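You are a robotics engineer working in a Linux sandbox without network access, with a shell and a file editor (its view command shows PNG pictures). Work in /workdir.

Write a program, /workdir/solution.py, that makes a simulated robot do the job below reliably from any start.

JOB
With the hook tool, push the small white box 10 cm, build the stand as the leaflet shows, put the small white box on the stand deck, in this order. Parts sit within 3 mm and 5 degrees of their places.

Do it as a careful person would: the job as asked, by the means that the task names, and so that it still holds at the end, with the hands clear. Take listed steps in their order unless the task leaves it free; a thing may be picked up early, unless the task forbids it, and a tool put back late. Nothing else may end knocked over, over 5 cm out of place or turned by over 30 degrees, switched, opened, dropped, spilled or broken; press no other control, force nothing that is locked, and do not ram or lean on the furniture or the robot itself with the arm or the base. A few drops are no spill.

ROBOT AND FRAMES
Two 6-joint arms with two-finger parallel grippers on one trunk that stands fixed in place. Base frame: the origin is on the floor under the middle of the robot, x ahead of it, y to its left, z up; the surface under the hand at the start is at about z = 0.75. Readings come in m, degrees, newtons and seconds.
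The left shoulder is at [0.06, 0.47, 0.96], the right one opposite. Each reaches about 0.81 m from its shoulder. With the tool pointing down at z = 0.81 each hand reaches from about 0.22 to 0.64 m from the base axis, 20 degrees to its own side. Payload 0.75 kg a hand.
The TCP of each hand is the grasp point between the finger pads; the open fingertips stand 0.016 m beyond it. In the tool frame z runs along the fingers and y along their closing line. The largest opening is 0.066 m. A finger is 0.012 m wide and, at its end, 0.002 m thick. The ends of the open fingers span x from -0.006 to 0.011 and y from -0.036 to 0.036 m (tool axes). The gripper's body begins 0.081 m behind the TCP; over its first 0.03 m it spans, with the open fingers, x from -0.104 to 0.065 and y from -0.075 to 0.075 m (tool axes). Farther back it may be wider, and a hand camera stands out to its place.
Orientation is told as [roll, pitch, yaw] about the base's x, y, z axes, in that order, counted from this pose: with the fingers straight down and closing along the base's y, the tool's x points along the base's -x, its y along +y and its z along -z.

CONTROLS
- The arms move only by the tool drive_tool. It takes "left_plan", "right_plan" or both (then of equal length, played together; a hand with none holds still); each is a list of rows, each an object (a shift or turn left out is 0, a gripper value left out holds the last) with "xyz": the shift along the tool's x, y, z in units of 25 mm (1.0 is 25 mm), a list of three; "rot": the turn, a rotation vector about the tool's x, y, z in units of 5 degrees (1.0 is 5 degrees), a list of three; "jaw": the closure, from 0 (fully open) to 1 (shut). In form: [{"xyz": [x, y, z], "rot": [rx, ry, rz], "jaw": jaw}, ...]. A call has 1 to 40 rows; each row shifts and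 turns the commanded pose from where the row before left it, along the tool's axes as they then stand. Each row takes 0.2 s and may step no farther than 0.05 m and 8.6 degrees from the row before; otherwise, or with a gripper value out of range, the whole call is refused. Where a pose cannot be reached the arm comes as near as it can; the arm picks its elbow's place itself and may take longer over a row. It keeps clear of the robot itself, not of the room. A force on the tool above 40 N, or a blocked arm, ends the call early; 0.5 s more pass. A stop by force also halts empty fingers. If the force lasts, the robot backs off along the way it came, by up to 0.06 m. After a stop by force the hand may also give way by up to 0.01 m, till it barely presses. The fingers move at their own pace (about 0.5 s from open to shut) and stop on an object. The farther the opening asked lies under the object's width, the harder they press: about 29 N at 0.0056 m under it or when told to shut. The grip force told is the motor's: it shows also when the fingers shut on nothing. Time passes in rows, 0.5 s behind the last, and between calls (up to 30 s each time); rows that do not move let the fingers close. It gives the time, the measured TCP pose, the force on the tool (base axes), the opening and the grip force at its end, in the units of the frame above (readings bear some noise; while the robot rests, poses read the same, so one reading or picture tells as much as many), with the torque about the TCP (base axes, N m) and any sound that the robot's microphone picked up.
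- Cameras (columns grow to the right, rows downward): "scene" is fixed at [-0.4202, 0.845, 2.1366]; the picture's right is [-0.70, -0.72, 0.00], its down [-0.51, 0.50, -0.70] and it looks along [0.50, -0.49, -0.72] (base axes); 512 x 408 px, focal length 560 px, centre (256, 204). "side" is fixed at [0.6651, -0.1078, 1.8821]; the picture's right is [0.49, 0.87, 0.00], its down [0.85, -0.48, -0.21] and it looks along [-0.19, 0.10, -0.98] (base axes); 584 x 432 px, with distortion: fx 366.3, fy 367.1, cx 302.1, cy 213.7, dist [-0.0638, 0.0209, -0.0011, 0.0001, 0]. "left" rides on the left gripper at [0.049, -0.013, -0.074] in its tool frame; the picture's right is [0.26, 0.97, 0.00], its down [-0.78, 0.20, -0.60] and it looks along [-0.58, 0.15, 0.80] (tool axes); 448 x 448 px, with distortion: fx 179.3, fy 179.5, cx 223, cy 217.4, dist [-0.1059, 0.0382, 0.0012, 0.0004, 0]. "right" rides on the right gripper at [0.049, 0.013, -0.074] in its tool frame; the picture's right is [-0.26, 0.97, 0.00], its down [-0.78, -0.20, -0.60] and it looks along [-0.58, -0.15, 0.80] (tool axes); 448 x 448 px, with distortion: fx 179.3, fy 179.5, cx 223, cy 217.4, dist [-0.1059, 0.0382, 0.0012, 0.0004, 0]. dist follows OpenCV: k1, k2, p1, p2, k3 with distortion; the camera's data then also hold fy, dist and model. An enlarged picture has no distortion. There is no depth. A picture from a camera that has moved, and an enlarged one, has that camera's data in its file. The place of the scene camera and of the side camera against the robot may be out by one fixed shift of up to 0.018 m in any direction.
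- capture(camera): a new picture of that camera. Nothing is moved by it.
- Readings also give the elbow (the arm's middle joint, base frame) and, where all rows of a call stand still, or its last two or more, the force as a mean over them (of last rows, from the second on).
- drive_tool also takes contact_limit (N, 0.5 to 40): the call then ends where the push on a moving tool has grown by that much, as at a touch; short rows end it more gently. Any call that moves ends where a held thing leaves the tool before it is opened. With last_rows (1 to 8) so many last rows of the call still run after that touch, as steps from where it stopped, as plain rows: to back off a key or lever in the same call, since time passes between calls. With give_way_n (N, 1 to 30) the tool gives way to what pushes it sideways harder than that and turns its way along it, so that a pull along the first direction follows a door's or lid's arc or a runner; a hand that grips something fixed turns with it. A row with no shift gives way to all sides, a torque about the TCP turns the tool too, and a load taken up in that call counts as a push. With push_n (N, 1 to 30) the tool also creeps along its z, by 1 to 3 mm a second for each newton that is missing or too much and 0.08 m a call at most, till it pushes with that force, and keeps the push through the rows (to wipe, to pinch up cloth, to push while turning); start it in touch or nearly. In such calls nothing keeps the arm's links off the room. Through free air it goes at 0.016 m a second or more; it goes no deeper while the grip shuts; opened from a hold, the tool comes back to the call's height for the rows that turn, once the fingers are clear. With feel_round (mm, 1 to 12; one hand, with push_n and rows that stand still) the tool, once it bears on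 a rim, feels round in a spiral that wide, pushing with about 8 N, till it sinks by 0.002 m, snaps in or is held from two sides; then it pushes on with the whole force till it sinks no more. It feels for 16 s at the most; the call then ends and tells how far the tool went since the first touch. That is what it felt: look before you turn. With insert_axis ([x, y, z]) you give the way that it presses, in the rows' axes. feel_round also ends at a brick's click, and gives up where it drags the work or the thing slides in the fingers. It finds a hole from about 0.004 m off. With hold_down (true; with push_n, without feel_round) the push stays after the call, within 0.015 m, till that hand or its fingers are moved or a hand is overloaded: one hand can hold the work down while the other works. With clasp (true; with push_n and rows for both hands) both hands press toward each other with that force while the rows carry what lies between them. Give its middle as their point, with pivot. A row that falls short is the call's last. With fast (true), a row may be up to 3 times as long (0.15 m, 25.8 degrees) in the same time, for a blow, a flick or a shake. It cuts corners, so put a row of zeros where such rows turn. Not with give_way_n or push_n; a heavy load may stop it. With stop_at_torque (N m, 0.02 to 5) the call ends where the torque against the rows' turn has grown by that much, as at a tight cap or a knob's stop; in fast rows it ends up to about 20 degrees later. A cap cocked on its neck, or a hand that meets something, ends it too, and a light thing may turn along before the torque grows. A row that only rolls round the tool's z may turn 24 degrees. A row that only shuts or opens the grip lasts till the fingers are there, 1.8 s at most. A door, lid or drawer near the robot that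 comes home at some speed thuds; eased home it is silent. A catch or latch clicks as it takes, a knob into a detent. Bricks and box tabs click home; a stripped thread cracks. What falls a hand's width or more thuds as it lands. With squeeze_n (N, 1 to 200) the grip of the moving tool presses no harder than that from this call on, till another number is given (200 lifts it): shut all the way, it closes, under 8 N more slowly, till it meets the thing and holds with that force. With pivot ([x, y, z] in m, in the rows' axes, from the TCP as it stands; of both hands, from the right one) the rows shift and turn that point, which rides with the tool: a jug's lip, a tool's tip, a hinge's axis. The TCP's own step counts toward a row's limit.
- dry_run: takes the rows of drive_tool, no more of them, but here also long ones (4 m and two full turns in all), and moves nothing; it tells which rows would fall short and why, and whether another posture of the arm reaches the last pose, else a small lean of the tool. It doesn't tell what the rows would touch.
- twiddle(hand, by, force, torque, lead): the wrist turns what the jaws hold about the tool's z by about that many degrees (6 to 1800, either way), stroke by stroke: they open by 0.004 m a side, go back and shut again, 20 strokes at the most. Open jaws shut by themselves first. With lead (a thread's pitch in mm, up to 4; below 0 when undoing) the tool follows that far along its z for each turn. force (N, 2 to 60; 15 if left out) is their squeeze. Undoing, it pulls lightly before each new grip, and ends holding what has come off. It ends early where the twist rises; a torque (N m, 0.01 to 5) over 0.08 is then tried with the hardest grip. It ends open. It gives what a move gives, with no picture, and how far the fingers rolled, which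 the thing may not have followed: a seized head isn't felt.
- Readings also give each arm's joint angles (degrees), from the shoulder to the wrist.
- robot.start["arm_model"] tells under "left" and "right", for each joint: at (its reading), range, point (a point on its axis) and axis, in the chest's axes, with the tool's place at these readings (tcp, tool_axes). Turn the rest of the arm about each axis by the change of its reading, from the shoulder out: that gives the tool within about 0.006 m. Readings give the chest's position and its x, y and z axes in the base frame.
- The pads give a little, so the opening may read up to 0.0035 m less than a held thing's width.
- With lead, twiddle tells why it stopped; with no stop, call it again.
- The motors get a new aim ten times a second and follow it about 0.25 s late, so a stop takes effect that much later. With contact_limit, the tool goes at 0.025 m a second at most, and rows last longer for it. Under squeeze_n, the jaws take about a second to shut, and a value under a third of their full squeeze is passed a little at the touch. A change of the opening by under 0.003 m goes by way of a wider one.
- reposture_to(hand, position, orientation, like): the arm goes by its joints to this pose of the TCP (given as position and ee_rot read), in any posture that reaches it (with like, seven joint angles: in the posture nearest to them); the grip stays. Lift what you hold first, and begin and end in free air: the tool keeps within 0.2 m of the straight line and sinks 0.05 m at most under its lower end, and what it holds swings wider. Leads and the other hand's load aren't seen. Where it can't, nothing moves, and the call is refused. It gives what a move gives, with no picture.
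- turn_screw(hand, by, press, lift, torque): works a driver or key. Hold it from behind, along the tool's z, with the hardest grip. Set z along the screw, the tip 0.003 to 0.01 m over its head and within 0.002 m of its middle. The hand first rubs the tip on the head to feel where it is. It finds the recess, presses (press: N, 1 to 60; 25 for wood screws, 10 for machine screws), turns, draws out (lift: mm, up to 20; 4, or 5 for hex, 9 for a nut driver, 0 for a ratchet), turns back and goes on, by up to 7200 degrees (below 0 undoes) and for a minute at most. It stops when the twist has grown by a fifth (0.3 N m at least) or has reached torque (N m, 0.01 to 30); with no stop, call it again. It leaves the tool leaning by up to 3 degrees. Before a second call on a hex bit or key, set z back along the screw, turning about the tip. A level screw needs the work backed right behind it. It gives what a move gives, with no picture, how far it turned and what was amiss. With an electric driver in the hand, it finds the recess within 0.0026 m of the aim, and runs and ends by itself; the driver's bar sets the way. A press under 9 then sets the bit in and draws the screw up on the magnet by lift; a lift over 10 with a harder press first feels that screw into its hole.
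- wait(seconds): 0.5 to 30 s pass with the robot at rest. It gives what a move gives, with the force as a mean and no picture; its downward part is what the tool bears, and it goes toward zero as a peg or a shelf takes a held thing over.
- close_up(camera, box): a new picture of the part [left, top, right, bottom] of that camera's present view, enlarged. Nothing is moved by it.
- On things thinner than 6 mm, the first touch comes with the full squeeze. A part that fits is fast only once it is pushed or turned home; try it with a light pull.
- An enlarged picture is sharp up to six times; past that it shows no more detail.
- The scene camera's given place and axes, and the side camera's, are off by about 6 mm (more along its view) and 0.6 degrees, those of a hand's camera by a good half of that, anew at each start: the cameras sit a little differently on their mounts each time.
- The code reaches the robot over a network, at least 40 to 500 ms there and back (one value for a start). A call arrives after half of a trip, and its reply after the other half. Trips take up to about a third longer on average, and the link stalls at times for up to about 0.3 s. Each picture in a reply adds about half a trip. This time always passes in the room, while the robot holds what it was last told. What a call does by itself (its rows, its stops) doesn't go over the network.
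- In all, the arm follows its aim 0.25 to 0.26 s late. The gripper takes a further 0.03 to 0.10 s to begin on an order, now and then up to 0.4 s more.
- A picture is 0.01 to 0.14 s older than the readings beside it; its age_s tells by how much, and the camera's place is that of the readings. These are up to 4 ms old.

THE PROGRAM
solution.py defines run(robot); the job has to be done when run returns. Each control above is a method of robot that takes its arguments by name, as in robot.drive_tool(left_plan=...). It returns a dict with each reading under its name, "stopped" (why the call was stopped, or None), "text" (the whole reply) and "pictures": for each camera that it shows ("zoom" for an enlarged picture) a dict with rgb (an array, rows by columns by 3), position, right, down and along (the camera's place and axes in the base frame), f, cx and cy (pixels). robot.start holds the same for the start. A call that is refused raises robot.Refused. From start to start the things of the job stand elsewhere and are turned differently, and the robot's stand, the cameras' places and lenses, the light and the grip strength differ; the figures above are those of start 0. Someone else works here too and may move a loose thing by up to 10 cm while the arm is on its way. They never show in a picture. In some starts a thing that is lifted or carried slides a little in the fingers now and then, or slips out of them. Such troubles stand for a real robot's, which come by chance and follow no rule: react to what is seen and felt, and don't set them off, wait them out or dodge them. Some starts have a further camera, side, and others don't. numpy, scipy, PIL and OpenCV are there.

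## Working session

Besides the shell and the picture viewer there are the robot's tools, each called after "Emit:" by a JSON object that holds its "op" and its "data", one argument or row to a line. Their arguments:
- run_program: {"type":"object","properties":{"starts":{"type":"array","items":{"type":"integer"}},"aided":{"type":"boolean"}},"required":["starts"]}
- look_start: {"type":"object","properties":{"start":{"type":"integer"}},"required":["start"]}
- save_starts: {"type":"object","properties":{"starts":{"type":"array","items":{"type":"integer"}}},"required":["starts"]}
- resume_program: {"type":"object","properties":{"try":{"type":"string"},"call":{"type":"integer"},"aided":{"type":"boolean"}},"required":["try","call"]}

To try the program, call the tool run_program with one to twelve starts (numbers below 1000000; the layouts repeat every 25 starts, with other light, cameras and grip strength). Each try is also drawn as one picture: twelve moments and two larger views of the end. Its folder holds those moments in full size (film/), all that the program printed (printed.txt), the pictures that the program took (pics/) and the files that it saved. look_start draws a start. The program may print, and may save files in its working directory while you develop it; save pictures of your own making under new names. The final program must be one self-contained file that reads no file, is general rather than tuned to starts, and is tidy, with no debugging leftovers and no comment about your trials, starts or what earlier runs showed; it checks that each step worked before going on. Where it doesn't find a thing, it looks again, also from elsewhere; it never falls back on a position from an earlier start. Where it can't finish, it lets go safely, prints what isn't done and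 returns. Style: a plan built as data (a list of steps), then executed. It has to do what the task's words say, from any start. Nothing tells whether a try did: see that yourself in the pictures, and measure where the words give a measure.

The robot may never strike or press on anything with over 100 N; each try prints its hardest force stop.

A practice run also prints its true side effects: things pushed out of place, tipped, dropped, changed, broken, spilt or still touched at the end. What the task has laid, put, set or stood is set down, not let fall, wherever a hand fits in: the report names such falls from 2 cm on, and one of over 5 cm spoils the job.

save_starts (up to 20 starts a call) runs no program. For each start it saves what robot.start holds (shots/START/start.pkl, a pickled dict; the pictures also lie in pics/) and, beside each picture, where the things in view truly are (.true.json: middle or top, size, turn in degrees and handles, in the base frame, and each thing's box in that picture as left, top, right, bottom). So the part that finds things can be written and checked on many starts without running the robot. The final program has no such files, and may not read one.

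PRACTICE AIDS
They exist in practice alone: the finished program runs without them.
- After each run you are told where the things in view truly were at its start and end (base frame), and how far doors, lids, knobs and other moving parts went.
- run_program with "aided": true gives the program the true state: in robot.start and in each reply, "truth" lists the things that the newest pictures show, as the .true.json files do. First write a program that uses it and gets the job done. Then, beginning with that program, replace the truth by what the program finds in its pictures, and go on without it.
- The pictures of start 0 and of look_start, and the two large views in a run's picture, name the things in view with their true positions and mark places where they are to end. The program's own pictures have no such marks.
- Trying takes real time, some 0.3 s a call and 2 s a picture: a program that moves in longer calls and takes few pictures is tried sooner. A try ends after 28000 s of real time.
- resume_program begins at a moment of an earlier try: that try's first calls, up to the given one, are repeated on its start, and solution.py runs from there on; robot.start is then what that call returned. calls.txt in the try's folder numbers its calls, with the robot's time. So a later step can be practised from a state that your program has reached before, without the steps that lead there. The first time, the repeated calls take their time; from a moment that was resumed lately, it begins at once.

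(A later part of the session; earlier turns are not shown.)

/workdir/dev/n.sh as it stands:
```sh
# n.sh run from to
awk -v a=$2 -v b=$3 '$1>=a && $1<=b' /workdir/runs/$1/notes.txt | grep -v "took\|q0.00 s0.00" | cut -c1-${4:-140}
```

View /tmp/a.png

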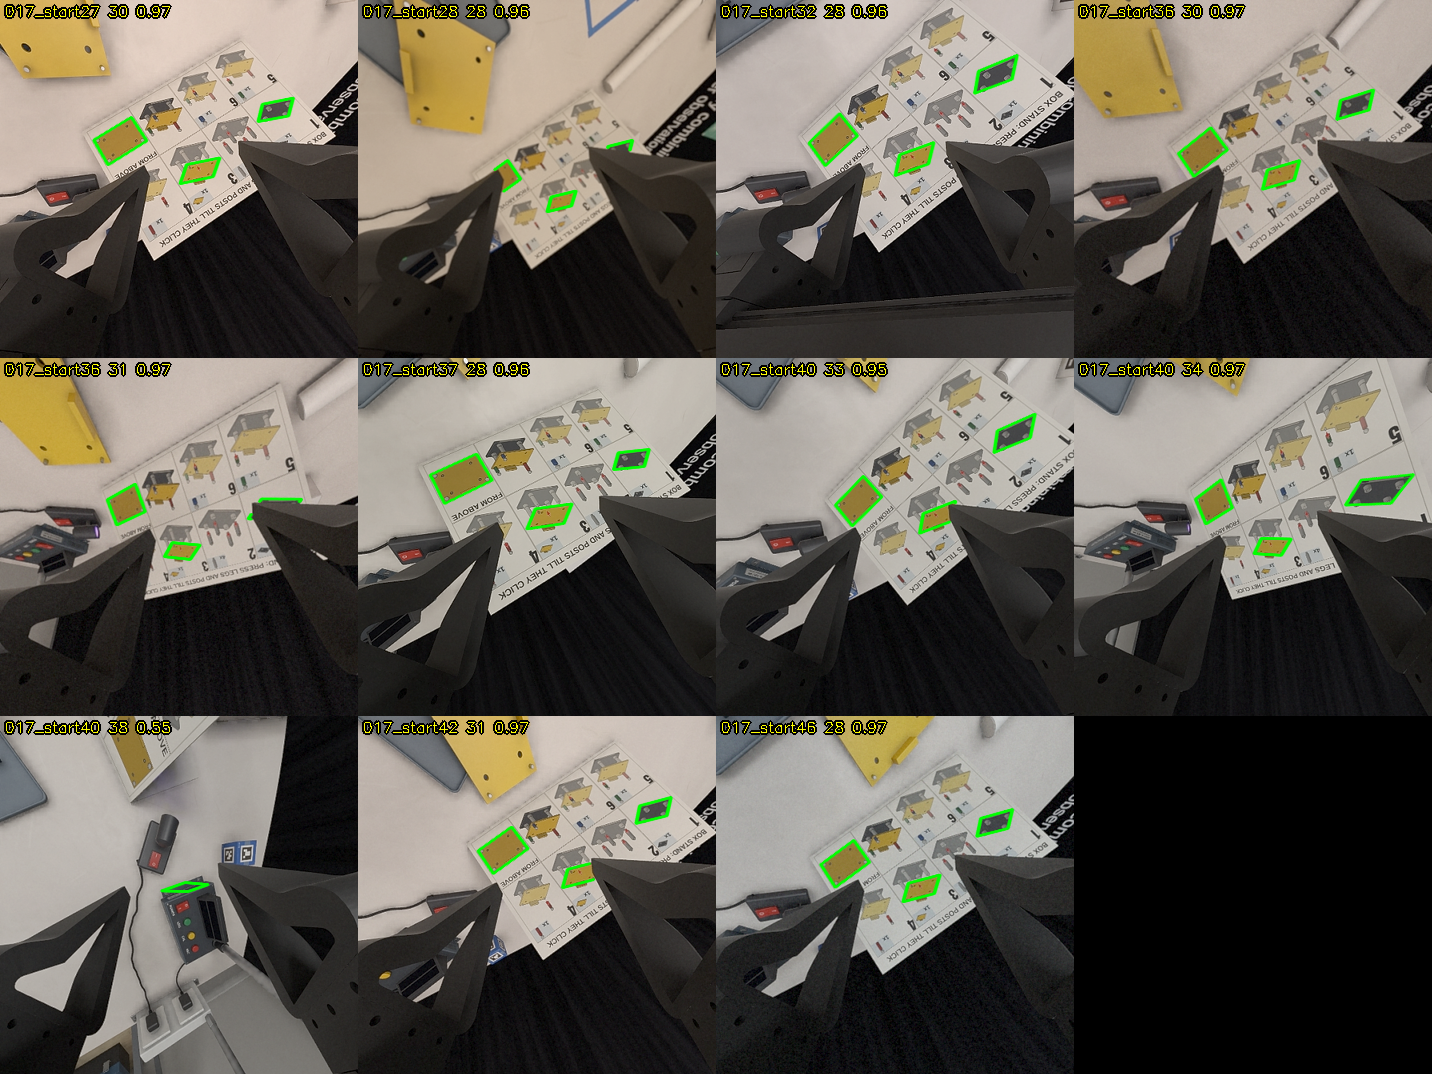

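Emit:
{"op": "run_program", "data": {
  "starts": [27,32,37,26,29,30,31,33,34,35,38,39],
  "aided": true
}}

```text
start 27: the program ran to its end; ended at 1470 s after 760 calls; force stops 0; side effects: none; picture: runs/018_start27/film.png
truly, at the start (base frame, m): hook tool middle [0.683, 0.312, 0.771], turned -84.0 degrees; small white box middle [0.705, 0.267, 0.784], turned -101.0 degrees; stand base middle [0.446, -0.104, 0.764], turned -56.0 degrees; stand deck middle [0.463, -0.345, 0.782], turned -30.0 degrees; stand leg middle [0.408, 0.468, 0.794], turned -83.0 degrees; stand leg middle [0.419, 0.365, 0.794], turned -83.0 degrees; stand leg middle [0.298, 0.456, 0.794], turned -83.0 degrees; stand leg middle [0.31, 0.352, 0.794], turned -83.0 degrees; red marker post middle [0.285, -0.286, 0.787], turned -84.0 degrees; green marker post middle [0.313, -0.092, 0.776], turned 10.0 degrees; blue marker post middle [0.29, -0.346, 0.774], turned -6.0 degrees; stand deck top [0.46, -0.349, 0.774], turned -30.0 degrees; deck tray middle [0.365, -0.339, 0.758], turned -84.0 degrees
truly, at the end (base frame, m): hook tool middle [0.686, 0.312, 0.771], turned -84.0 degrees; small white box middle [0.287, -0.019, 0.875], turned 102.0 degrees; stand base middle [0.282, -0.019, 0.764], turned -79.0 degrees; stand deck middle [0.282, -0.02, 0.849], turned 101.0 degrees; stand leg middle [0.309, 0.04, 0.802], turned -55.0 degrees; stand leg middle [0.255, -0.077, 0.802], turned 78.0 degrees; stand leg middle [0.235, 0.024, 0.802], turned 50.0 degrees; stand leg middle [0.33, -0.062, 0.802], turned -10.0 degrees; red marker post middle [0.247, -0.102, 0.874], turned 94.0 degrees; green marker post middle [0.218, 0.043, 0.868], turned -52.0 degrees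; blue marker post middle [0.316, 0.063, 0.862], turned 142.0 degrees; stand deck top [0.286, -0.019, 0.841], turned 101.0 degrees; leg tray middle [0.359, 0.41, 0.76], turned -83.0 degrees; deck tray middle [0.364, -0.339, 0.758], turned -84.0 degrees; table scale tare button middle [0.444, 0.62, 0.769], slid to -0.0 (shut 0.0, open 0.002); table scale middle [0.53, 0.675, 0.759], turned -90.0 degrees
truly, parts that move: table scale tare button slides from 0 (shut) to 2 (open) mm: -0 at the start, -0 to -0 on the way, -0 at the end; test lamp switch turns from -7 (shut) to 7 (open) degrees: 7 at the start, 7 to 7 on the way, 7 at the end
169 pushed 103.4
235   STOP 235 stopped in row 17 (right hand): the held thing left the tool; the commanded pose is now the measured one
236 Trying to draw the base within reach: the right arm was stopped (stopped in row 17 (right hand): the held thing left the tool; the commanded pose is now the measured one).
257   STOP 257 stopped in row 15 (right hand): the held thing left the tool; the commanded pose is now the measured one
258 Trying to draw the base within reach: the right arm was stopped (stopped in row 15 (right hand): the held thing left the tool; the commanded pose is now the measured one).
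281   STOP 281 stopped in row 20 (right hand): the held thing left the tool; the commanded pose is now the measured one
282 Trying to draw the base within reach: the right arm was stopped (stopped in row 20 (right hand): the held thing left the tool; the commanded pose is now the measured one).
760 Done.
760 calls 760 pics 169 clock 1470.1 cpu 217

start 32: the program ran to its end; ended at 1301 s after 693 calls; force stops 0; side effects: none; picture: runs/018_start32/film.png
truly, at the start (base frame, m): hook tool middle [0.66, 0.228, 0.771], turned -90.0 degrees; small white box middle [0.734, 0.319, 0.784], turned -80.0 degrees; stand base middle [0.47, -0.002, 0.764], turned -88.0 degrees; stand deck middle [0.393, -0.416, 0.78], turned -60.0 degrees; stand leg middle [0.435, 0.469, 0.794], turned -81.0 degrees; stand leg middle [0.451, 0.367, 0.794], turned -81.0 degrees; stand leg middle [0.326, 0.453, 0.794], turned -81.0 degrees; stand leg middle [0.342, 0.35, 0.794], turned -81.0 degrees; red marker post middle [0.304, -0.272, 0.787], turned -94.0 degrees; green marker post middle [0.316, -0.097, 0.776], turned -11.0 degrees; blue marker post middle [0.243, -0.135, 0.77], turned 6.0 degrees; stand deck top [0.389, -0.418, 0.772], turned -60.0 degrees; leg tray middle [0.388, 0.41, 0.76], turned -81.0 degrees; deck tray middle [0.375, -0.336, 0.758], turned -94.0 degrees; box stand leaflet middle [0.705, -0.246, 0.883], turned -86.0 degrees
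truly, at the end (base frame, m): hook tool middle [0.66, 0.231, 0.771], turned -90.0 degrees; small white box middle [0.319, 0.011, 0.875], turned 129.0 degrees; stand base middle [0.316, 0.008, 0.764], turned -51.0 degrees; stand deck middle [0.315, 0.008, 0.849], turned 129.0 degrees; stand leg middle [0.319, -0.056, 0.802], turned 123.0 degrees; stand leg middle [0.312, 0.073, 0.802], turned -150.0 degrees; stand leg middle [0.378, -0.008, 0.802], turned 89.0 degrees; stand leg middle [0.253, 0.024, 0.802], turned -27.0 degrees; red marker post middle [0.323, -0.081, 0.874], turned 140.0 degrees; green marker post middle [0.23, 0.034, 0.868], turned -92.0 degrees; blue marker post middle [0.308, 0.097, 0.862], turned -60.0 degrees; stand deck top [0.318, 0.011, 0.841], turned 129.0 degrees; leg tray middle [0.388, 0.41, 0.76], turned -82.0 degrees; deck tray middle [0.375, -0.337, 0.758], turned -94.0 degrees; table scale tare button middle [0.444, 0.62, 0.769], slid to -0.0 (shut 0.0, open 0.002); table scale middle [0.53, 0.675, 0.759], turned -90.0 degrees
truly, parts that move: table scale tare button slides from 0 (shut) to 2 (open) mm: -0 at the start, -0 to -0 on the way, -0 at the end
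162 pushed 105.5
693 Done.
693 calls 693 pics 157 clock 1300.9 cpu 213

start 37: the program ran to its end; ended at 1291 s after 659 calls; force stops 0; side effects: none; picture: runs/018_start37/film.png
truly, at the start (base frame, m): hook tool middle [0.718, 0.279, 0.771], turned -85.0 degrees; small white box middle [0.691, 0.42, 0.784], turned -83.0 degrees; stand base middle [0.42, -0.045, 0.764], turned 124.0 degrees; stand deck middle [0.428, -0.239, 0.78], turned -167.0 degrees; stand leg middle [0.445, 0.458, 0.794], turned -100.0 degrees; stand leg middle [0.427, 0.356, 0.794], turned -100.0 degrees; stand leg middle [0.337, 0.478, 0.794], turned -100.0 degrees; stand leg middle [0.318, 0.376, 0.794], turned -100.0 degrees; red marker post middle [0.29, -0.27, 0.787], turned -90.0 degrees; green marker post middle [0.303, -0.36, 0.78], turned -100.0 degrees; blue marker post middle [0.277, -0.197, 0.758], turned 140.0 degrees; stand deck top [0.427, -0.236, 0.771], turned -167.0 degrees; deck tray middle [0.365, -0.33, 0.758], turned -90.0 degrees; leg tray middle [0.382, 0.417, 0.76], turned -100.0 degrees; box stand leaflet middle [0.702, -0.257, 0.883], turned -103.0 degrees
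truly, at the end (base frame, m): hook tool middle [0.717, 0.279, 0.771], turned -84.0 degrees; small white box middle [0.341, -0.006, 0.875], turned -147.0 degrees; stand base middle [0.335, -0.008, 0.764], turned 122.0 degrees; stand deck middle [0.335, -0.009, 0.849], turned 122.0 degrees; stand leg middle [0.395, -0.032, 0.802], turned 82.0 degrees; stand leg middle [0.34, 0.056, 0.802], turned 157.0 degrees; stand leg middle [0.33, -0.072, 0.802], turned 82.0 degrees; stand leg middle [0.276, 0.016, 0.802], turned 110.0 degrees; red marker post middle [0.331, -0.098, 0.874], turned 137.0 degrees; green marker post middle [0.254, 0.028, 0.868], turned 22.0 degrees; blue marker post middle [0.339, 0.08, 0.862], turned -102.0 degrees; stand deck top [0.339, -0.007, 0.841], turned 122.0 degrees; leg tray middle [0.382, 0.417, 0.76], turned -100.0 degrees; deck tray middle [0.365, -0.33, 0.758], turned -90.0 degrees; table scale tare button middle [0.444, 0.62, 0.769], slid to -0.0 (shut 0.0, open 0.002); table scale middle [0.53, 0.675, 0.759], turned -90.0 degrees
truly, parts that move: table scale tare button slides from 0 (shut) to 2 (open) mm: -0 at the start, -0 to -0 on the way, -0 at the end
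161 pushed 104.4
659 Done.
659 calls 659 pics 151 clock 1290.8 cpu 184

start 26: the program ran to its end; ended at 1175 s after 617 calls; force stops 0; side effects: none; picture: runs/018_start26/film.png
truly, at the start (base frame, m): hook tool middle [0.721, 0.298, 0.771], turned -82.0 degrees; small white box middle [0.453, 0.19, 0.784], turned 93.0 degrees; stand base middle [0.483, -0.102, 0.764], turned -169.0 degrees; stand deck middle [0.446, -0.384, 0.782], turned 10.0 degrees; stand leg middle [0.459, 0.444, 0.794], turned -113.0 degrees; stand leg middle [0.418, 0.348, 0.794], turned -113.0 degrees; stand leg middle [0.358, 0.487, 0.794], turned -113.0 degrees; stand leg middle [0.317, 0.392, 0.794], turned -113.0 degrees; red marker post middle [0.284, -0.284, 0.787], turned -96.0 degrees; green marker post middle [0.216, -0.098, 0.776], turned 77.0 degrees; blue marker post middle [0.284, -0.173, 0.77], turned -171.0 degrees; stand deck top [0.446, -0.388, 0.774], turned 10.0 degrees; deck tray middle [0.353, -0.351, 0.758], turned -96.0 degrees; leg tray middle [0.388, 0.418, 0.76], turned -113.0 degrees
truly, at the end (base frame, m): hook tool middle [0.722, 0.299, 0.771], turned -82.0 degrees; small white box middle [0.342, -0.017, 0.875], turned 5.0 degrees; stand base middle [0.34, -0.021, 0.764], turned -176.0 degrees; stand deck middle [0.34, -0.021, 0.849], turned -176.0 degrees; stand leg middle [0.29, -0.062, 0.802], turned 25.0 degrees; stand leg middle [0.394, -0.055, 0.802], turned 101.0 degrees; stand leg middle [0.286, 0.014, 0.802], turned 71.0 degrees; stand leg middle [0.389, 0.02, 0.802], turned -79.0 degrees; red marker post middle [0.417, -0.066, 0.874], turned 164.0 degrees; green marker post middle [0.269, -0.076, 0.868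], turned 22.0 degrees; blue marker post middle [0.263, 0.024, 0.862], turned 58.0 degrees; stand deck top [0.339, -0.017, 0.841], turned -176.0 degrees; leg tray middle [0.388, 0.418, 0.76], turned -113.0 degrees; deck tray middle [0.353, -0.351, 0.758], turned -96.0 degrees; table scale tare button middle [0.444, 0.62, 0.769], slid to -0.0 (shut 0.0, open 0.002); table scale middle [0.53, 0.675, 0.759], turned -90.0 degrees
truly, parts that move: table scale tare button slides from 0 (shut) to 2 (open) mm: -0 at the start, -0 to -0 on the way, -0 at the end; test lamp switch turns from -7 (shut) to 7 (open) degrees: 7 at the start, 7 to 7 on the way, 7 at the end
166 pushed 103.9
617 Done.
617 calls 617 pics 146 clock 1174.8 cpu 200

start 29: the program ran to its end; ended at 1360 s after 702 calls; force stops 0; side effects: none; picture: runs/018_start29/film.png
truly, at the start (base frame, m): hook tool middle [0.73, 0.376, 0.771], turned -82.0 degrees; small white box middle [0.774, 0.447, 0.784], turned -104.0 degrees; stand base middle [0.411, 0.164, 0.764], turned -104.0 degrees; stand deck middle [0.52, -0.23, 0.775], turned -123.0 degrees; stand leg middle [0.429, 0.548, 0.794], turned -88.0 degrees; stand leg middle [0.432, 0.444, 0.794], turned -88.0 degrees; stand leg middle [0.318, 0.544, 0.794], turned -88.0 degrees; stand leg middle [0.322, 0.44, 0.794], turned -88.0 degrees; red marker post middle [0.292, -0.143, 0.787], turned -99.0 degrees; green marker post middle [0.218, 0.094, 0.776], turned 113.0 degrees; blue marker post middle [0.268, -0.384, 0.77], turned 77.0 degrees; stand deck top [0.515, -0.228, 0.767], turned -123.0 degrees; deck tray middle [0.358, -0.213, 0.758], turned -99.0 degrees; leg tray middle [0.375, 0.494, 0.76], turned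 -88.0 degrees; box stand leaflet middle [0.741, -0.181, 0.883], turned -91.0 degrees
truly, at the end (base frame, m): hook tool middle [0.729, 0.375, 0.771], turned -82.0 degrees; small white box middle [0.321, 0.03, 0.875], turned -100.0 degrees; stand base middle [0.324, 0.03, 0.764], turned -101.0 degrees; stand deck middle [0.324, 0.03, 0.849], turned -101.0 degrees; stand leg middle [0.371, 0.074, 0.802], turned 141.0 degrees; stand leg middle [0.351, -0.028, 0.802], turned -54.0 degrees; stand leg middle [0.296, 0.088, 0.802], turned 81.0 degrees; stand leg middle [0.276, -0.014, 0.802], turned -27.0 degrees; red marker post middle [0.388, 0.093, 0.874], turned 160.0 degrees; green marker post middle [0.358, -0.052, 0.868], turned -124.0 degrees; blue marker post middle [0.26, -0.032, 0.862], turned -114.0 degrees; stand deck top [0.32, 0.031, 0.841], turned -101.0 degrees; leg tray middle [0.375, 0.494, 0.76], turned -88.0 degrees; deck tray middle [0.358, -0.213, 0.758], turned -99.0 degrees; table scale tare button middle [0.444, 0.72, 0.769], slid to -0.0 (shut 0.0, open 0.002); test lamp switch middle [0.667, -0.511, 0.779], turned to 7.0 degrees (shut -7.0, open 7.0)
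truly, parts that move: table scale tare button slides from 0 (shut) to 2 (open) mm: -0 at the start, -0 to -0 on the way, -0 at the end; test lamp switch turns from -7 (shut) to 7 (open) degrees: 7 at the start, 7 to 7 on the way, 7 at the end; tracker power switch turns from -7 (shut) to 7 (open) degrees: -7 at the start, -7 to -7 on the way, -7 at the end; log key slides from 0 (shut) to 5 (open) mm: -0 at the start, -0 to -0 on the way, -0 at the end
227 pushed 107.7
702 Done.
702 calls 702 pics 162 clock 1359.9 cpu 198

start 30: the program ran to its end; ended at 1372 s after 682 calls; force stops 0; side effects: none; picture: runs/018_start30/film.png
truly, at the start (base frame, m): hook tool middle [0.707, 0.226, 0.771], turned -79.0 degrees; small white box middle [0.705, 0.349, 0.784], turned -74.0 degrees; stand base middle [0.423, 0.144, 0.764], turned -25.0 degrees; stand deck middle [0.439, -0.194, 0.773], turned -1.0 degrees; stand leg middle [0.44, 0.449, 0.794], turned -100.0 degrees; stand leg middle [0.422, 0.346, 0.794], turned -100.0 degrees; stand leg middle [0.331, 0.467, 0.794], turned -100.0 degrees; stand leg middle [0.314, 0.364, 0.794], turned -100.0 degrees; red marker post middle [0.299, -0.288, 0.787], turned -92.0 degrees; green marker post middle [0.382, -0.36, 0.78], turned 157.0 degrees; blue marker post middle [0.326, -0.431, 0.774], turned 93.0 degrees; stand deck top [0.439, -0.199, 0.766], turned -1.0 degrees; leg tray middle [0.377, 0.406, 0.76], turned -100.0 degrees; deck tray middle [0.371, -0.35, 0.758], turned -92.0 degrees
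truly, at the end (base frame, m): hook tool middle [0.709, 0.227, 0.771], turned -79.0 degrees; small white box middle [0.326, 0.028, 0.875], turned -176.0 degrees; stand base middle [0.325, 0.024, 0.764], turned 3.0 degrees; stand deck middle [0.325, 0.024, 0.849], turned -177.0 degrees; stand leg middle [0.275, -0.016, 0.802], turned 117.0 degrees; stand leg middle [0.379, -0.011, 0.802], turned 113.0 degrees; stand leg middle [0.271, 0.06, 0.802], turned 89.0 degrees; stand leg middle [0.375, 0.065, 0.802], turned 113.0 degrees; red marker post middle [0.401, -0.022, 0.874], turned 166.0 degrees; green marker post middle [0.253, -0.029, 0.868], turned 55.0 degrees; blue marker post middle [0.249, 0.071, 0.862], turned 113.0 degrees; stand deck top [0.325, 0.028, 0.841], turned -177.0 degrees; leg tray middle [0.377, 0.406, 0.76], turned -100.0 degrees; deck tray middle [0.371, -0.35, 0.758], turned -92.0 degrees; table scale tare button middle [0.444, 0.62, 0.769], slid to -0.0 (shut 0.0, open 0.002); table scale middle [0.53, 0.675, 0.759], turned -90.0 degrees
truly, parts that move: table scale tare button slides from 0 (shut) to 2 (open) mm: -0 at the start, -0 to -0 on the way, -0 at the end; test lamp switch turns from -7 (shut) to 7 (open) degrees: 7 at the start, 7 to 7 on the way, 7 at the end
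199 pushed 103.2
230   STOP 230 stopped in row 18 (left hand): the held thing left the tool; the commanded pose is now the measured one
231 Trying to draw the base within reach: the left arm was stopped (stopped in row 18 (left hand): the held thing left the tool; the commanded pose is now the measured one).
245 Trying to draw the base within reach: the base isn't seen where it was.
682 Done.
682 calls 682 pics 161 clock 1372.4 cpu 207

start 31: the program ran to its end; ended at 1382 s after 613 calls; force stops 0; side effects: none; picture: runs/018_start31/film.png
truly, at the start (base frame, m): hook tool middle [0.713, 0.219, 0.771], turned -80.0 degrees; small white box middle [0.701, 0.252, 0.784], turned -82.0 degrees; stand base middle [0.466, 0.172, 0.764], turned -95.0 degrees; stand deck middle [0.537, -0.329, 0.779], turned 41.0 degrees; stand leg middle [0.466, 0.494, 0.794], turned -84.0 degrees; stand leg middle [0.476, 0.391, 0.794], turned -84.0 degrees; stand leg middle [0.356, 0.483, 0.794], turned -84.0 degrees; stand leg middle [0.367, 0.379, 0.794], turned -84.0 degrees; red marker post middle [0.33, -0.309, 0.787], turned -77.0 degrees; green marker post middle [0.43, -0.164, 0.776], turned -69.0 degrees; blue marker post middle [0.34, -0.167, 0.77], turned -62.0 degrees; stand deck top [0.538, -0.333, 0.771], turned 41.0 degrees; leg tray middle [0.416, 0.437, 0.76], turned -84.0 degrees; deck tray middle [0.417, -0.351, 0.758], turned -77.0 degrees
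truly, at the end (base frame, m): hook tool middle [0.713, 0.22, 0.771], turned -80.0 degrees; small white box middle [0.345, 0.014, 0.875], turned 84.0 degrees; stand base middle [0.338, 0.017, 0.764], turned -97.0 degrees; stand deck middle [0.337, 0.017, 0.849], turned 84.0 degrees; stand leg middle [0.306, 0.073, 0.802], turned -151.0 degrees; stand leg middle [0.294, -0.03, 0.802], turned -148.0 degrees; stand leg middle [0.381, 0.065, 0.802], turned 138.0 degrees; stand leg middle [0.37, -0.039, 0.802], turned 118.0 degrees; red marker post middle [0.28, -0.051, 0.874], turned 82.0 degrees; green marker post middle [0.296, 0.096, 0.868], turned -100.0 degrees; blue marker post middle [0.395, 0.085, 0.862], turned -169.0 degrees; stand deck top [0.341, 0.016, 0.841], turned 84.0 degrees; leg tray middle [0.416, 0.437, 0.76], turned -84.0 degrees; deck tray middle [0.417, -0.351, 0.758], turned -77.0 degrees; table scale tare button middle [0.494, 0.62, 0.769], slid to -0.0 (shut 0.0, open 0.002)
truly, parts that move: table scale tare button slides from 0 (shut) to 2 (open) mm: -0 at the start, -0 to -0 on the way, -0 at the end
165 pushed 104.2
194   STOP 194 stopped in row 26 (left hand): the held thing left the tool; the commanded pose is now the measured one
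195 Trying to draw the base within reach: the left arm was stopped (stopped in row 26 (left hand): the held thing left the tool; the commanded pose is now the measured one).
613 Done.
613 calls 613 pics 145 clock 1382.2 cpu 181

start 33: the program ran to its end; ended at 1438 s after 708 calls; force stops 0; side effects: none; picture: runs/018_start33/film.png
truly, at the start (base frame, m): hook tool middle [0.714, 0.298, 0.771], turned -77.0 degrees; small white box middle [0.702, 0.343, 0.784], turned -124.0 degrees; stand base middle [0.465, -0.026, 0.764], turned -104.0 degrees; stand deck middle [0.452, -0.275, 0.78], turned -6.0 degrees; stand leg middle [0.417, 0.487, 0.794], turned -92.0 degrees; stand leg middle [0.413, 0.383, 0.794], turned -92.0 degrees; stand leg middle [0.307, 0.49, 0.794], turned -92.0 degrees; stand leg middle [0.303, 0.386, 0.794], turned -92.0 degrees; red marker post middle [0.288, -0.306, 0.787], turned -89.0 degrees; green marker post middle [0.319, -0.331, 0.78], turned 170.0 degrees; blue marker post middle [0.388, -0.159, 0.77], turned -32.0 degrees; stand deck top [0.452, -0.279, 0.772], turned -6.0 degrees; leg tray middle [0.36, 0.436, 0.76], turned -92.0 degrees; deck tray middle [0.363, -0.365, 0.758], turned -89.0 degrees
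truly, at the end (base frame, m): hook tool middle [0.715, 0.297, 0.771], turned -77.0 degrees; small white box middle [0.331, -0.013, 0.875], turned -155.0 degrees; stand base middle [0.331, -0.017, 0.764], turned -157.0 degrees; stand deck middle [0.332, -0.017, 0.849], turned -157.0 degrees; stand leg middle [0.364, 0.038, 0.802], turned -160.0 degrees; stand leg middle [0.298, -0.072, 0.802], turned 95.0 degrees; stand leg middle [0.269, -0.003, 0.802], turned 96.0 degrees; stand leg middle [0.394, -0.032, 0.802], turned -13.0 degrees; red marker post middle [0.419, -0.034, 0.874], turned -172.0 degrees; green marker post middle [0.284, -0.093, 0.868], turned -47.0 degrees; blue marker post middle [0.244, -0.001, 0.862], turned -39.0 degrees; stand deck top [0.33, -0.014, 0.841], turned -157.0 degrees; leg tray middle [0.359, 0.437, 0.76], turned -92.0 degrees; deck tray middle [0.363, -0.365, 0.758], turned -89.0 degrees; table scale tare button middle [0.444, 0.62, 0.769], slid to -0.0 (shut 0.0, open 0.002); table scale middle [0.53, 0.675, 0.759], turned -90.0 degrees
truly, parts that move: table scale tare button slides from 0 (shut) to 2 (open) mm: -0 at the start, -0 to -0 on the way, -0 at the end; test lamp switch turns from -7 (shut) to 7 (open) degrees: 7 at the start, 7 to 7 on the way, 7 at the end
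162 pushed 102.9
224 Trying to draw the base within reach: the base isn't seen where it was.
708 Done.
708 calls 708 pics 159 clock 1437.4 cpu 195

start 34: the program ran to its end; ended at 1227 s after 655 calls; force stops 0; side effects: none; picture: runs/018_start34/film.png
truly, at the start (base frame, m): hook tool middle [0.7, 0.157, 0.771], turned -78.0 degrees; small white box middle [0.728, 0.272, 0.784], turned -59.0 degrees; stand base middle [0.426, 0.01, 0.764], turned -169.0 degrees; stand deck middle [0.507, -0.403, 0.777], turned 135.0 degrees; stand leg middle [0.445, 0.368, 0.794], turned -98.0 degrees; stand leg middle [0.43, 0.265, 0.794], turned -98.0 degrees; stand leg middle [0.336, 0.384, 0.794], turned -98.0 degrees; stand leg middle [0.321, 0.281, 0.794], turned -98.0 degrees; red marker post middle [0.292, -0.345, 0.787], turned -94.0 degrees; green marker post middle [0.248, -0.137, 0.776], turned 126.0 degrees; blue marker post middle [0.34, -0.169, 0.77], turned 169.0 degrees; stand deck top [0.509, -0.4, 0.769], turned 135.0 degrees; leg tray middle [0.383, 0.324, 0.76], turned -98.0 degrees; deck tray middle [0.362, -0.41, 0.758], turned -94.0 degrees
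truly, at the end (base frame, m): hook tool middle [0.7, 0.158, 0.771], turned -78.0 degrees; small white box middle [0.312, 0.008, 0.875], turned 174.0 degrees; stand base middle [0.31, 0.004, 0.764], turned 173.0 degrees; stand deck middle [0.31, 0.004, 0.849], turned 173.0 degrees; stand leg middle [0.254, -0.027, 0.802], turned -150.0 degrees; stand leg middle [0.366, 0.036, 0.802], turned -120.0 degrees; stand leg middle [0.357, -0.04, 0.802], turned -45.0 degrees; stand leg middle [0.263, 0.048, 0.802], turned 149.0 degrees; red marker post middle [0.378, -0.055, 0.874], turned -178.0 degrees; green marker post middle [0.231, -0.037, 0.868], turned 59.0 degrees; blue marker post middle [0.243, 0.062, 0.862], turned -78.0 degrees; stand deck top [0.311, 0.008, 0.841], turned 173.0 degrees; deck tray middle [0.362, -0.41, 0.758], turned -94.0 degrees; table scale tare button middle [0.444, 0.52, 0.769], slid to -0.0 (shut 0.0, open 0.002); leg tray middle [0.383, 0.324, 0.76], turned -98.0 degrees; table scale middle [0.53, 0.575, 0.759], turned -90.0 degrees
truly, parts that move: table scale tare button slides from 0 (shut) to 2 (open) mm: -0 at the start, -0 to -0 on the way, -0 at the end
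165 pushed 103.3
655 Done.
655 calls 655 pics 148 clock 1226.5 cpu 219

start 35: the program ran to its end; ended at 1316 s after 660 calls; force stops 0; side effects: none; picture: runs/018_start35/film.png
truly, at the start (base frame, m): hook tool middle [0.709, 0.22, 0.771], turned -81.0 degrees; small white box middle [0.75, 0.354, 0.784], turned -115.0 degrees; stand base middle [0.437, -0.012, 0.764], turned 146.0 degrees; stand deck middle [0.452, -0.279, 0.781], turned 9.0 degrees; stand leg middle [0.428, 0.48, 0.794], turned -80.0 degrees; stand leg middle [0.446, 0.377, 0.794], turned -80.0 degrees; stand leg middle [0.319, 0.461, 0.794], turned -80.0 degrees; stand leg middle [0.337, 0.359, 0.794], turned -80.0 degrees; red marker post middle [0.284, -0.3, 0.787], turned -82.0 degrees; green marker post middle [0.31, -0.164, 0.776], turned 156.0 degrees; blue marker post middle [0.389, -0.154, 0.77], turned -59.0 degrees; stand deck top [0.452, -0.283, 0.773], turned 9.0 degrees; deck tray middle [0.366, -0.349, 0.758], turned -82.0 degrees; leg tray middle [0.382, 0.419, 0.76], turned -80.0 degrees
truly, at the end (base frame, m): hook tool middle [0.709, 0.222, 0.771], turned -81.0 degrees; small white box middle [0.333, 0.001, 0.875], turned 153.0 degrees; stand base middle [0.33, -0.002, 0.764], turned 154.0 degrees; stand deck middle [0.33, -0.002, 0.849], turned 153.0 degrees; stand leg middle [0.393, 0.008, 0.802], turned 133.0 degrees; stand leg middle [0.36, -0.06, 0.802], turned -1.0 degrees; stand leg middle [0.266, -0.013, 0.802], turned 88.0 degrees; stand leg middle [0.3, 0.055, 0.802], turned 149.0 degrees; red marker post middle [0.373, -0.081, 0.874], turned 159.0 degrees; green marker post middle [0.241, -0.013, 0.868], turned 23.0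 degrees; blue marker post middle [0.287, 0.076, 0.862], turned -71.0 degrees; stand deck top [0.332, 0.001, 0.841], turned 153.0 degrees; leg tray middle [0.382, 0.42, 0.76], turned -80.0 degrees; deck tray middle [0.366, -0.349, 0.758], turned -82.0 degrees; table scale tare button middle [0.444, 0.62, 0.769], slid to -0.0 (shut 0.0, open 0.002); table scale middle [0.53, 0.675, 0.759], turned -90.0 degrees
truly, parts that move: table scale tare button slides from 0 (shut) to 2 (open) mm: -0 at the start, -0 to -0 on the way, -0 at the end; test lamp switch turns from -7 (shut) to 7 (open) degrees: 7 at the start, 7 to 7 on the way, 7 at the end
185 pushed 112.5
660 Done.
660 calls 660 pics 150 clock 1315.8 cpu 207

start 38: the program ran to its end; ended at 1295 s after 654 calls; force stops 0; side effects: none; picture: runs/018_start38/film.png
truly, at the start (base frame, m): hook tool middle [0.722, 0.257, 0.771], turned -84.0 degrees; small white box middle [0.73, 0.286, 0.784], turned -72.0 degrees; stand base middle [0.414, -0.014, 0.764], turned -5.0 degrees; stand deck middle [0.506, -0.271, 0.777], turned -134.0 degrees; stand leg middle [0.415, 0.485, 0.794], turned -91.0 degrees; stand leg middle [0.413, 0.381, 0.794], turned -91.0 degrees; stand leg middle [0.305, 0.487, 0.794], turned -91.0 degrees; stand leg middle [0.303, 0.383, 0.794], turned -91.0 degrees; red marker post middle [0.293, -0.249, 0.787], turned -93.0 degrees; green marker post middle [0.363, -0.263, 0.78], turned 42.0 degrees; blue marker post middle [0.275, -0.443, 0.77], turned 51.0 degrees; stand deck top [0.502, -0.268, 0.769], turned -134.0 degrees; deck tray middle [0.364, -0.313, 0.758], turned -93.0 degrees; leg tray middle [0.359, 0.434, 0.76], turned -91.0 degrees
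truly, at the end (base frame, m): hook tool middle [0.723, 0.256, 0.771], turned -84.0 degrees; small white box middle [0.343, 0.021, 0.875], turned -169.0 degrees; stand base middle [0.342, 0.016, 0.764], turned 11.0 degrees; stand deck middle [0.342, 0.016, 0.849], turned -169.0 degrees; stand leg middle [0.284, 0.044, 0.802], turned 116.0 degrees; stand leg middle [0.387, 0.063, 0.802], turned 161.0 degrees; stand leg middle [0.4, -0.011, 0.802], turned 100.0 degrees; stand leg middle [0.298, -0.03, 0.802], turned -3.0 degrees; red marker post middle [0.424, -0.02, 0.874], turned 39.0 degrees; green marker post middle [0.278, -0.047, 0.868], turned -82.0 degrees; blue marker post middle [0.26, 0.052, 0.862], turned 167.0 degrees; stand deck top [0.341, 0.02, 0.841], turned -169.0 degrees; leg tray middle [0.359, 0.434, 0.76], turned -91.0 degrees; deck tray middle [0.364, -0.313, 0.758], turned -93.0 degrees; table scale tare button middle [0.444, 0.62, 0.769], slid to -0.0 (shut 0.0, open 0.002); table scale middle [0.53, 0.675, 0.759], turned -90.0 degrees
truly, parts that move: table scale tare button slides from 0 (shut) to 2 (open) mm: -0 at the start, -0 to -0 on the way, -0 at the end; test lamp switch turns from -7 (shut) to 7 (open) degrees: 7 at the start, 7 to 7 on the way, 7 at the end
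177 pushed 106.4
654 Done.
654 calls 654 pics 151 clock 1295.3 cpu 203

start 39: the program ran to its end; ended at 1359 s after 694 calls; force stops 0; side effects: none; picture: runs/018_start39/film.png
truly, at the start (base frame, m): hook tool middle [0.695, 0.256, 0.771], turned -79.0 degrees; small white box middle [0.754, 0.388, 0.784], turned -69.0 degrees; stand base middle [0.404, -0.093, 0.764], turned 33.0 degrees; stand deck middle [0.456, -0.304, 0.782], turned 143.0 degrees; stand leg middle [0.426, 0.473, 0.794], turned -84.0 degrees; stand leg middle [0.437, 0.369, 0.794], turned -84.0 degrees; stand leg middle [0.316, 0.462, 0.794], turned -84.0 degrees; stand leg middle [0.327, 0.358, 0.794], turned -84.0 degrees; red marker post middle [0.318, -0.26, 0.787], turned -96.0 degrees; green marker post middle [0.21, -0.074, 0.776], turned 40.0 degrees; blue marker post middle [0.236, -0.358, 0.77], turned -46.0 degrees; stand deck top [0.459, -0.301, 0.774], turned 143.0 degrees; leg tray middle [0.377, 0.416, 0.76], turned -84.0 degrees; deck tray middle [0.386, -0.328, 0.758], turned -96.0 degrees; box stand leaflet middle [0.699, -0.246, 0.883], turned -97.0 degrees
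truly, at the end (base frame, m): hook tool middle [0.695, 0.257, 0.771], turned -78.0 degrees; small white box middle [0.335, -0.028, 0.875], turned -179.0 degrees; stand base middle [0.334, -0.033, 0.764], turned 1.0 degrees; stand deck middle [0.334, -0.033, 0.849], turned -180.0 degrees; stand leg middle [0.282, -0.072, 0.802], turned 50.0 degrees; stand leg middle [0.386, -0.07, 0.802], turned 112.0 degrees; stand leg middle [0.385, 0.006, 0.802], turned -9.0 degrees; stand leg middle [0.281, 0.004, 0.802], turned 126.0 degrees; red marker post middle [0.408, -0.082, 0.874], turned 55.0 degrees; green marker post middle [0.26, -0.083, 0.868], turned -19.0 degrees; blue marker post middle [0.259, 0.017, 0.862], turned -107.0 degrees; stand deck top [0.334, -0.029, 0.841], turned -180.0 degrees; leg tray middle [0.377, 0.416, 0.76], turned -84.0 degrees; deck tray middle [0.386, -0.327, 0.758], turned -96.0 degrees; table scale tare button middle [0.444, 0.62, 0.769], slid to -0.0 (shut 0.0, open 0.002); table scale middle [0.53, 0.675, 0.759], turned -90.0 degrees
truly, parts that move: table scale tare button slides from 0 (shut) to 2 (open) mm: -0 at the start, -0 to -0 on the way, -0 at the end
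174 pushed 107.2
207   STOP 207 stopped in row 17 (right hand): the held thing left the tool; the commanded pose is now the measured one
208 Trying to draw the base within reach: the right arm was stopped (stopped in row 17 (right hand): the held thing left the tool; the commanded pose is now the measured one).
694 Done.
694 calls 694 pics 158 clock 1358.7 cpu 208
```

```bash
cd /workdir; mkdir -p bak && cp -r src bak/src_018; bash dev/n.sh 018_start27 195 310 170
```

```text
200 p53 sight l green post q0.89 s1.00 ok at [314.9 -91.0 749.3] [0.1 0.2 -0.0] d[-0.3 -0.9 -0.1] err[2.0 1.0 -0.2] y10 t0
204 settle 1 nudges, miss [-1.0 -0.0 -0.7 0.0 -0.3 0.1]
207 p54 hold l green post q0.78 w14.6 [-0.1 0.1 -0.3 0.0 0.1 -0.0] err[1.8 0.7 -0.3] y10 t0
210 p55 hold l green post q0.68 w14.6 [0.1 0.0 0.0 -0.0 -0.1 -0.0] err[-0.5 2.0 -0.7] y-35 t1
215 settle 2 nudges, miss [0.3 0.2 0.2 -0.0 0.0 0.1]
216 release green post at [406.8 112.7 749.6] [0.1 -0.5 -45.1] w14.6
222 p56 sight l green post q0.84 s1.00 ok at [406.7 111.4 747.6] [0.6 0.3 -45.0] d[-0.1 -1.3 -2.0] err[-0.4 1.1 -1.9] y-35 t0
222 take base r169 leeway 15
228 p57 sight r base q0.92 s0.52 ok at [448.2 -101.7 749.7] [0.0 0.0 125.4] d[0.6 0.0 -0.2] err[2.2 2.3 1.2] y-56 t0
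232 settle 1 nudges, miss [-0.5 0.5 0.7 -0.1 -0.2 -0.2]
235   STOP 235 stopped in row 17 (right hand): the held thing left the tool; the commanded pose is now the measured one
236 Trying to draw the base within reach: the right arm was stopped (stopped in row 17 (right hand): the held thing left the tool; the commanded pose is now the measured 
236 release base at [368.7 -64.2 747.6] [-0.1 0.5 125.3] w0.0
242 p58 seek base at [368.6 -64.1]: 1
245 p59 sight r base q0.85 s0.97 ok at [416.7 -88.0 750.0] [-0.0 -0.0 123.1] d[-0.0 0.3 -0.1] err[1.7 2.0 1.5] y-58 t0
246 p60 sight r base q0.84 s0.97 ok at [416.7 -88.0 749.9] [-0.0 -0.0 123.1] d[0.0 0.0 -0.1] err[1.7 2.0 1.4] y-58 t0
246 take base r169 leeway 17
250 p61 sight r base q0.92 s0.49 ok at [416.9 -87.9 749.9] [-0.0 0.0 123.2] d[0.2 0.1 -0.1] err[1.9 2.0 1.3] y-58 t0
254 settle 1 nudges, miss [-0.5 0.3 -0.6 -0.2 0.0 0.2]
257   STOP 257 stopped in row 15 (right hand): the held thing left the tool; the commanded pose is now the measured one
258 Trying to draw the base within reach: the right arm was stopped (stopped in row 15 (right hand): the held thing left the tool; the commanded pose is now the measured 
258 release base at [346.1 -53.2 747.9] [-0.1 0.6 123.1] w0.0
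264 p62 seek base at [346.0 -53.1]: 1
267 p63 sight r base q0.87 s0.91 ok at [394.3 -76.5 750.0] [0.0 -0.0 121.4] d[-0.0 0.1 -0.1] err[1.3 2.5 1.5] y-59 t0
268 p64 sight r base q0.87 s0.91 ok at [394.4 -76.4 750.0] [0.0 -0.0 121.4] d[0.1 0.0 0.0] err[1.4 2.6 1.5] y-59 t0
268 take base r171 leeway 22
272 p65 sight r base q0.88 s0.57 ok at [394.4 -76.8 750.1] [-0.1 0.0 121.4] d[-0.0 -0.4 0.1] err[1.3 2.2 1.5] y-59 t0
278 settle 2 nudges, miss [-0.9 0.2 0.3 0.0 -0.1 -0.0]
281   STOP 281 stopped in row 20 (right hand): the held thing left the tool; the commanded pose is now the measured one
282 Trying to draw the base within reach: the right arm was stopped (stopped in row 20 (right hand): the held thing left the tool; the commanded pose is now the measured 
282 release base at [285.7 -24.0 749.0] [0.1 0.1 121.2] w0.0
288 p66 seek base at [285.7 -24.0]: 1
291 p67 sight r base q0.89 s1.00 ok at [320.3 -46.8 749.9] [0.1 0.1 108.7] d[-0.6 0.4 -0.1] err[1.3 1.2 1.4] y-72 t0
292 p68 sight r base q0.89 s1.00 ok at [320.3 -46.7 750.0] [0.1 0.1 108.7] d[0.1 0.1 0.1] err[1.4 1.3 1.5] y-72 t0
292 take base l174 leeway 19
298 p69 sight l base q0.89 s0.70 ok at [319.6 -46.8 749.6] [0.0 0.0 108.7] d[-0.7 -0.0 -0.4] err[0.6 1.2 1.1] y-72 t0
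302 settle 1 nudges, miss [-0.2 -0.3 -0.0 -0.1 -0.1 0.1]
306 release base at [284.9 -12.2 751.3] [-0.6 0.3 109.7] w21.8
```

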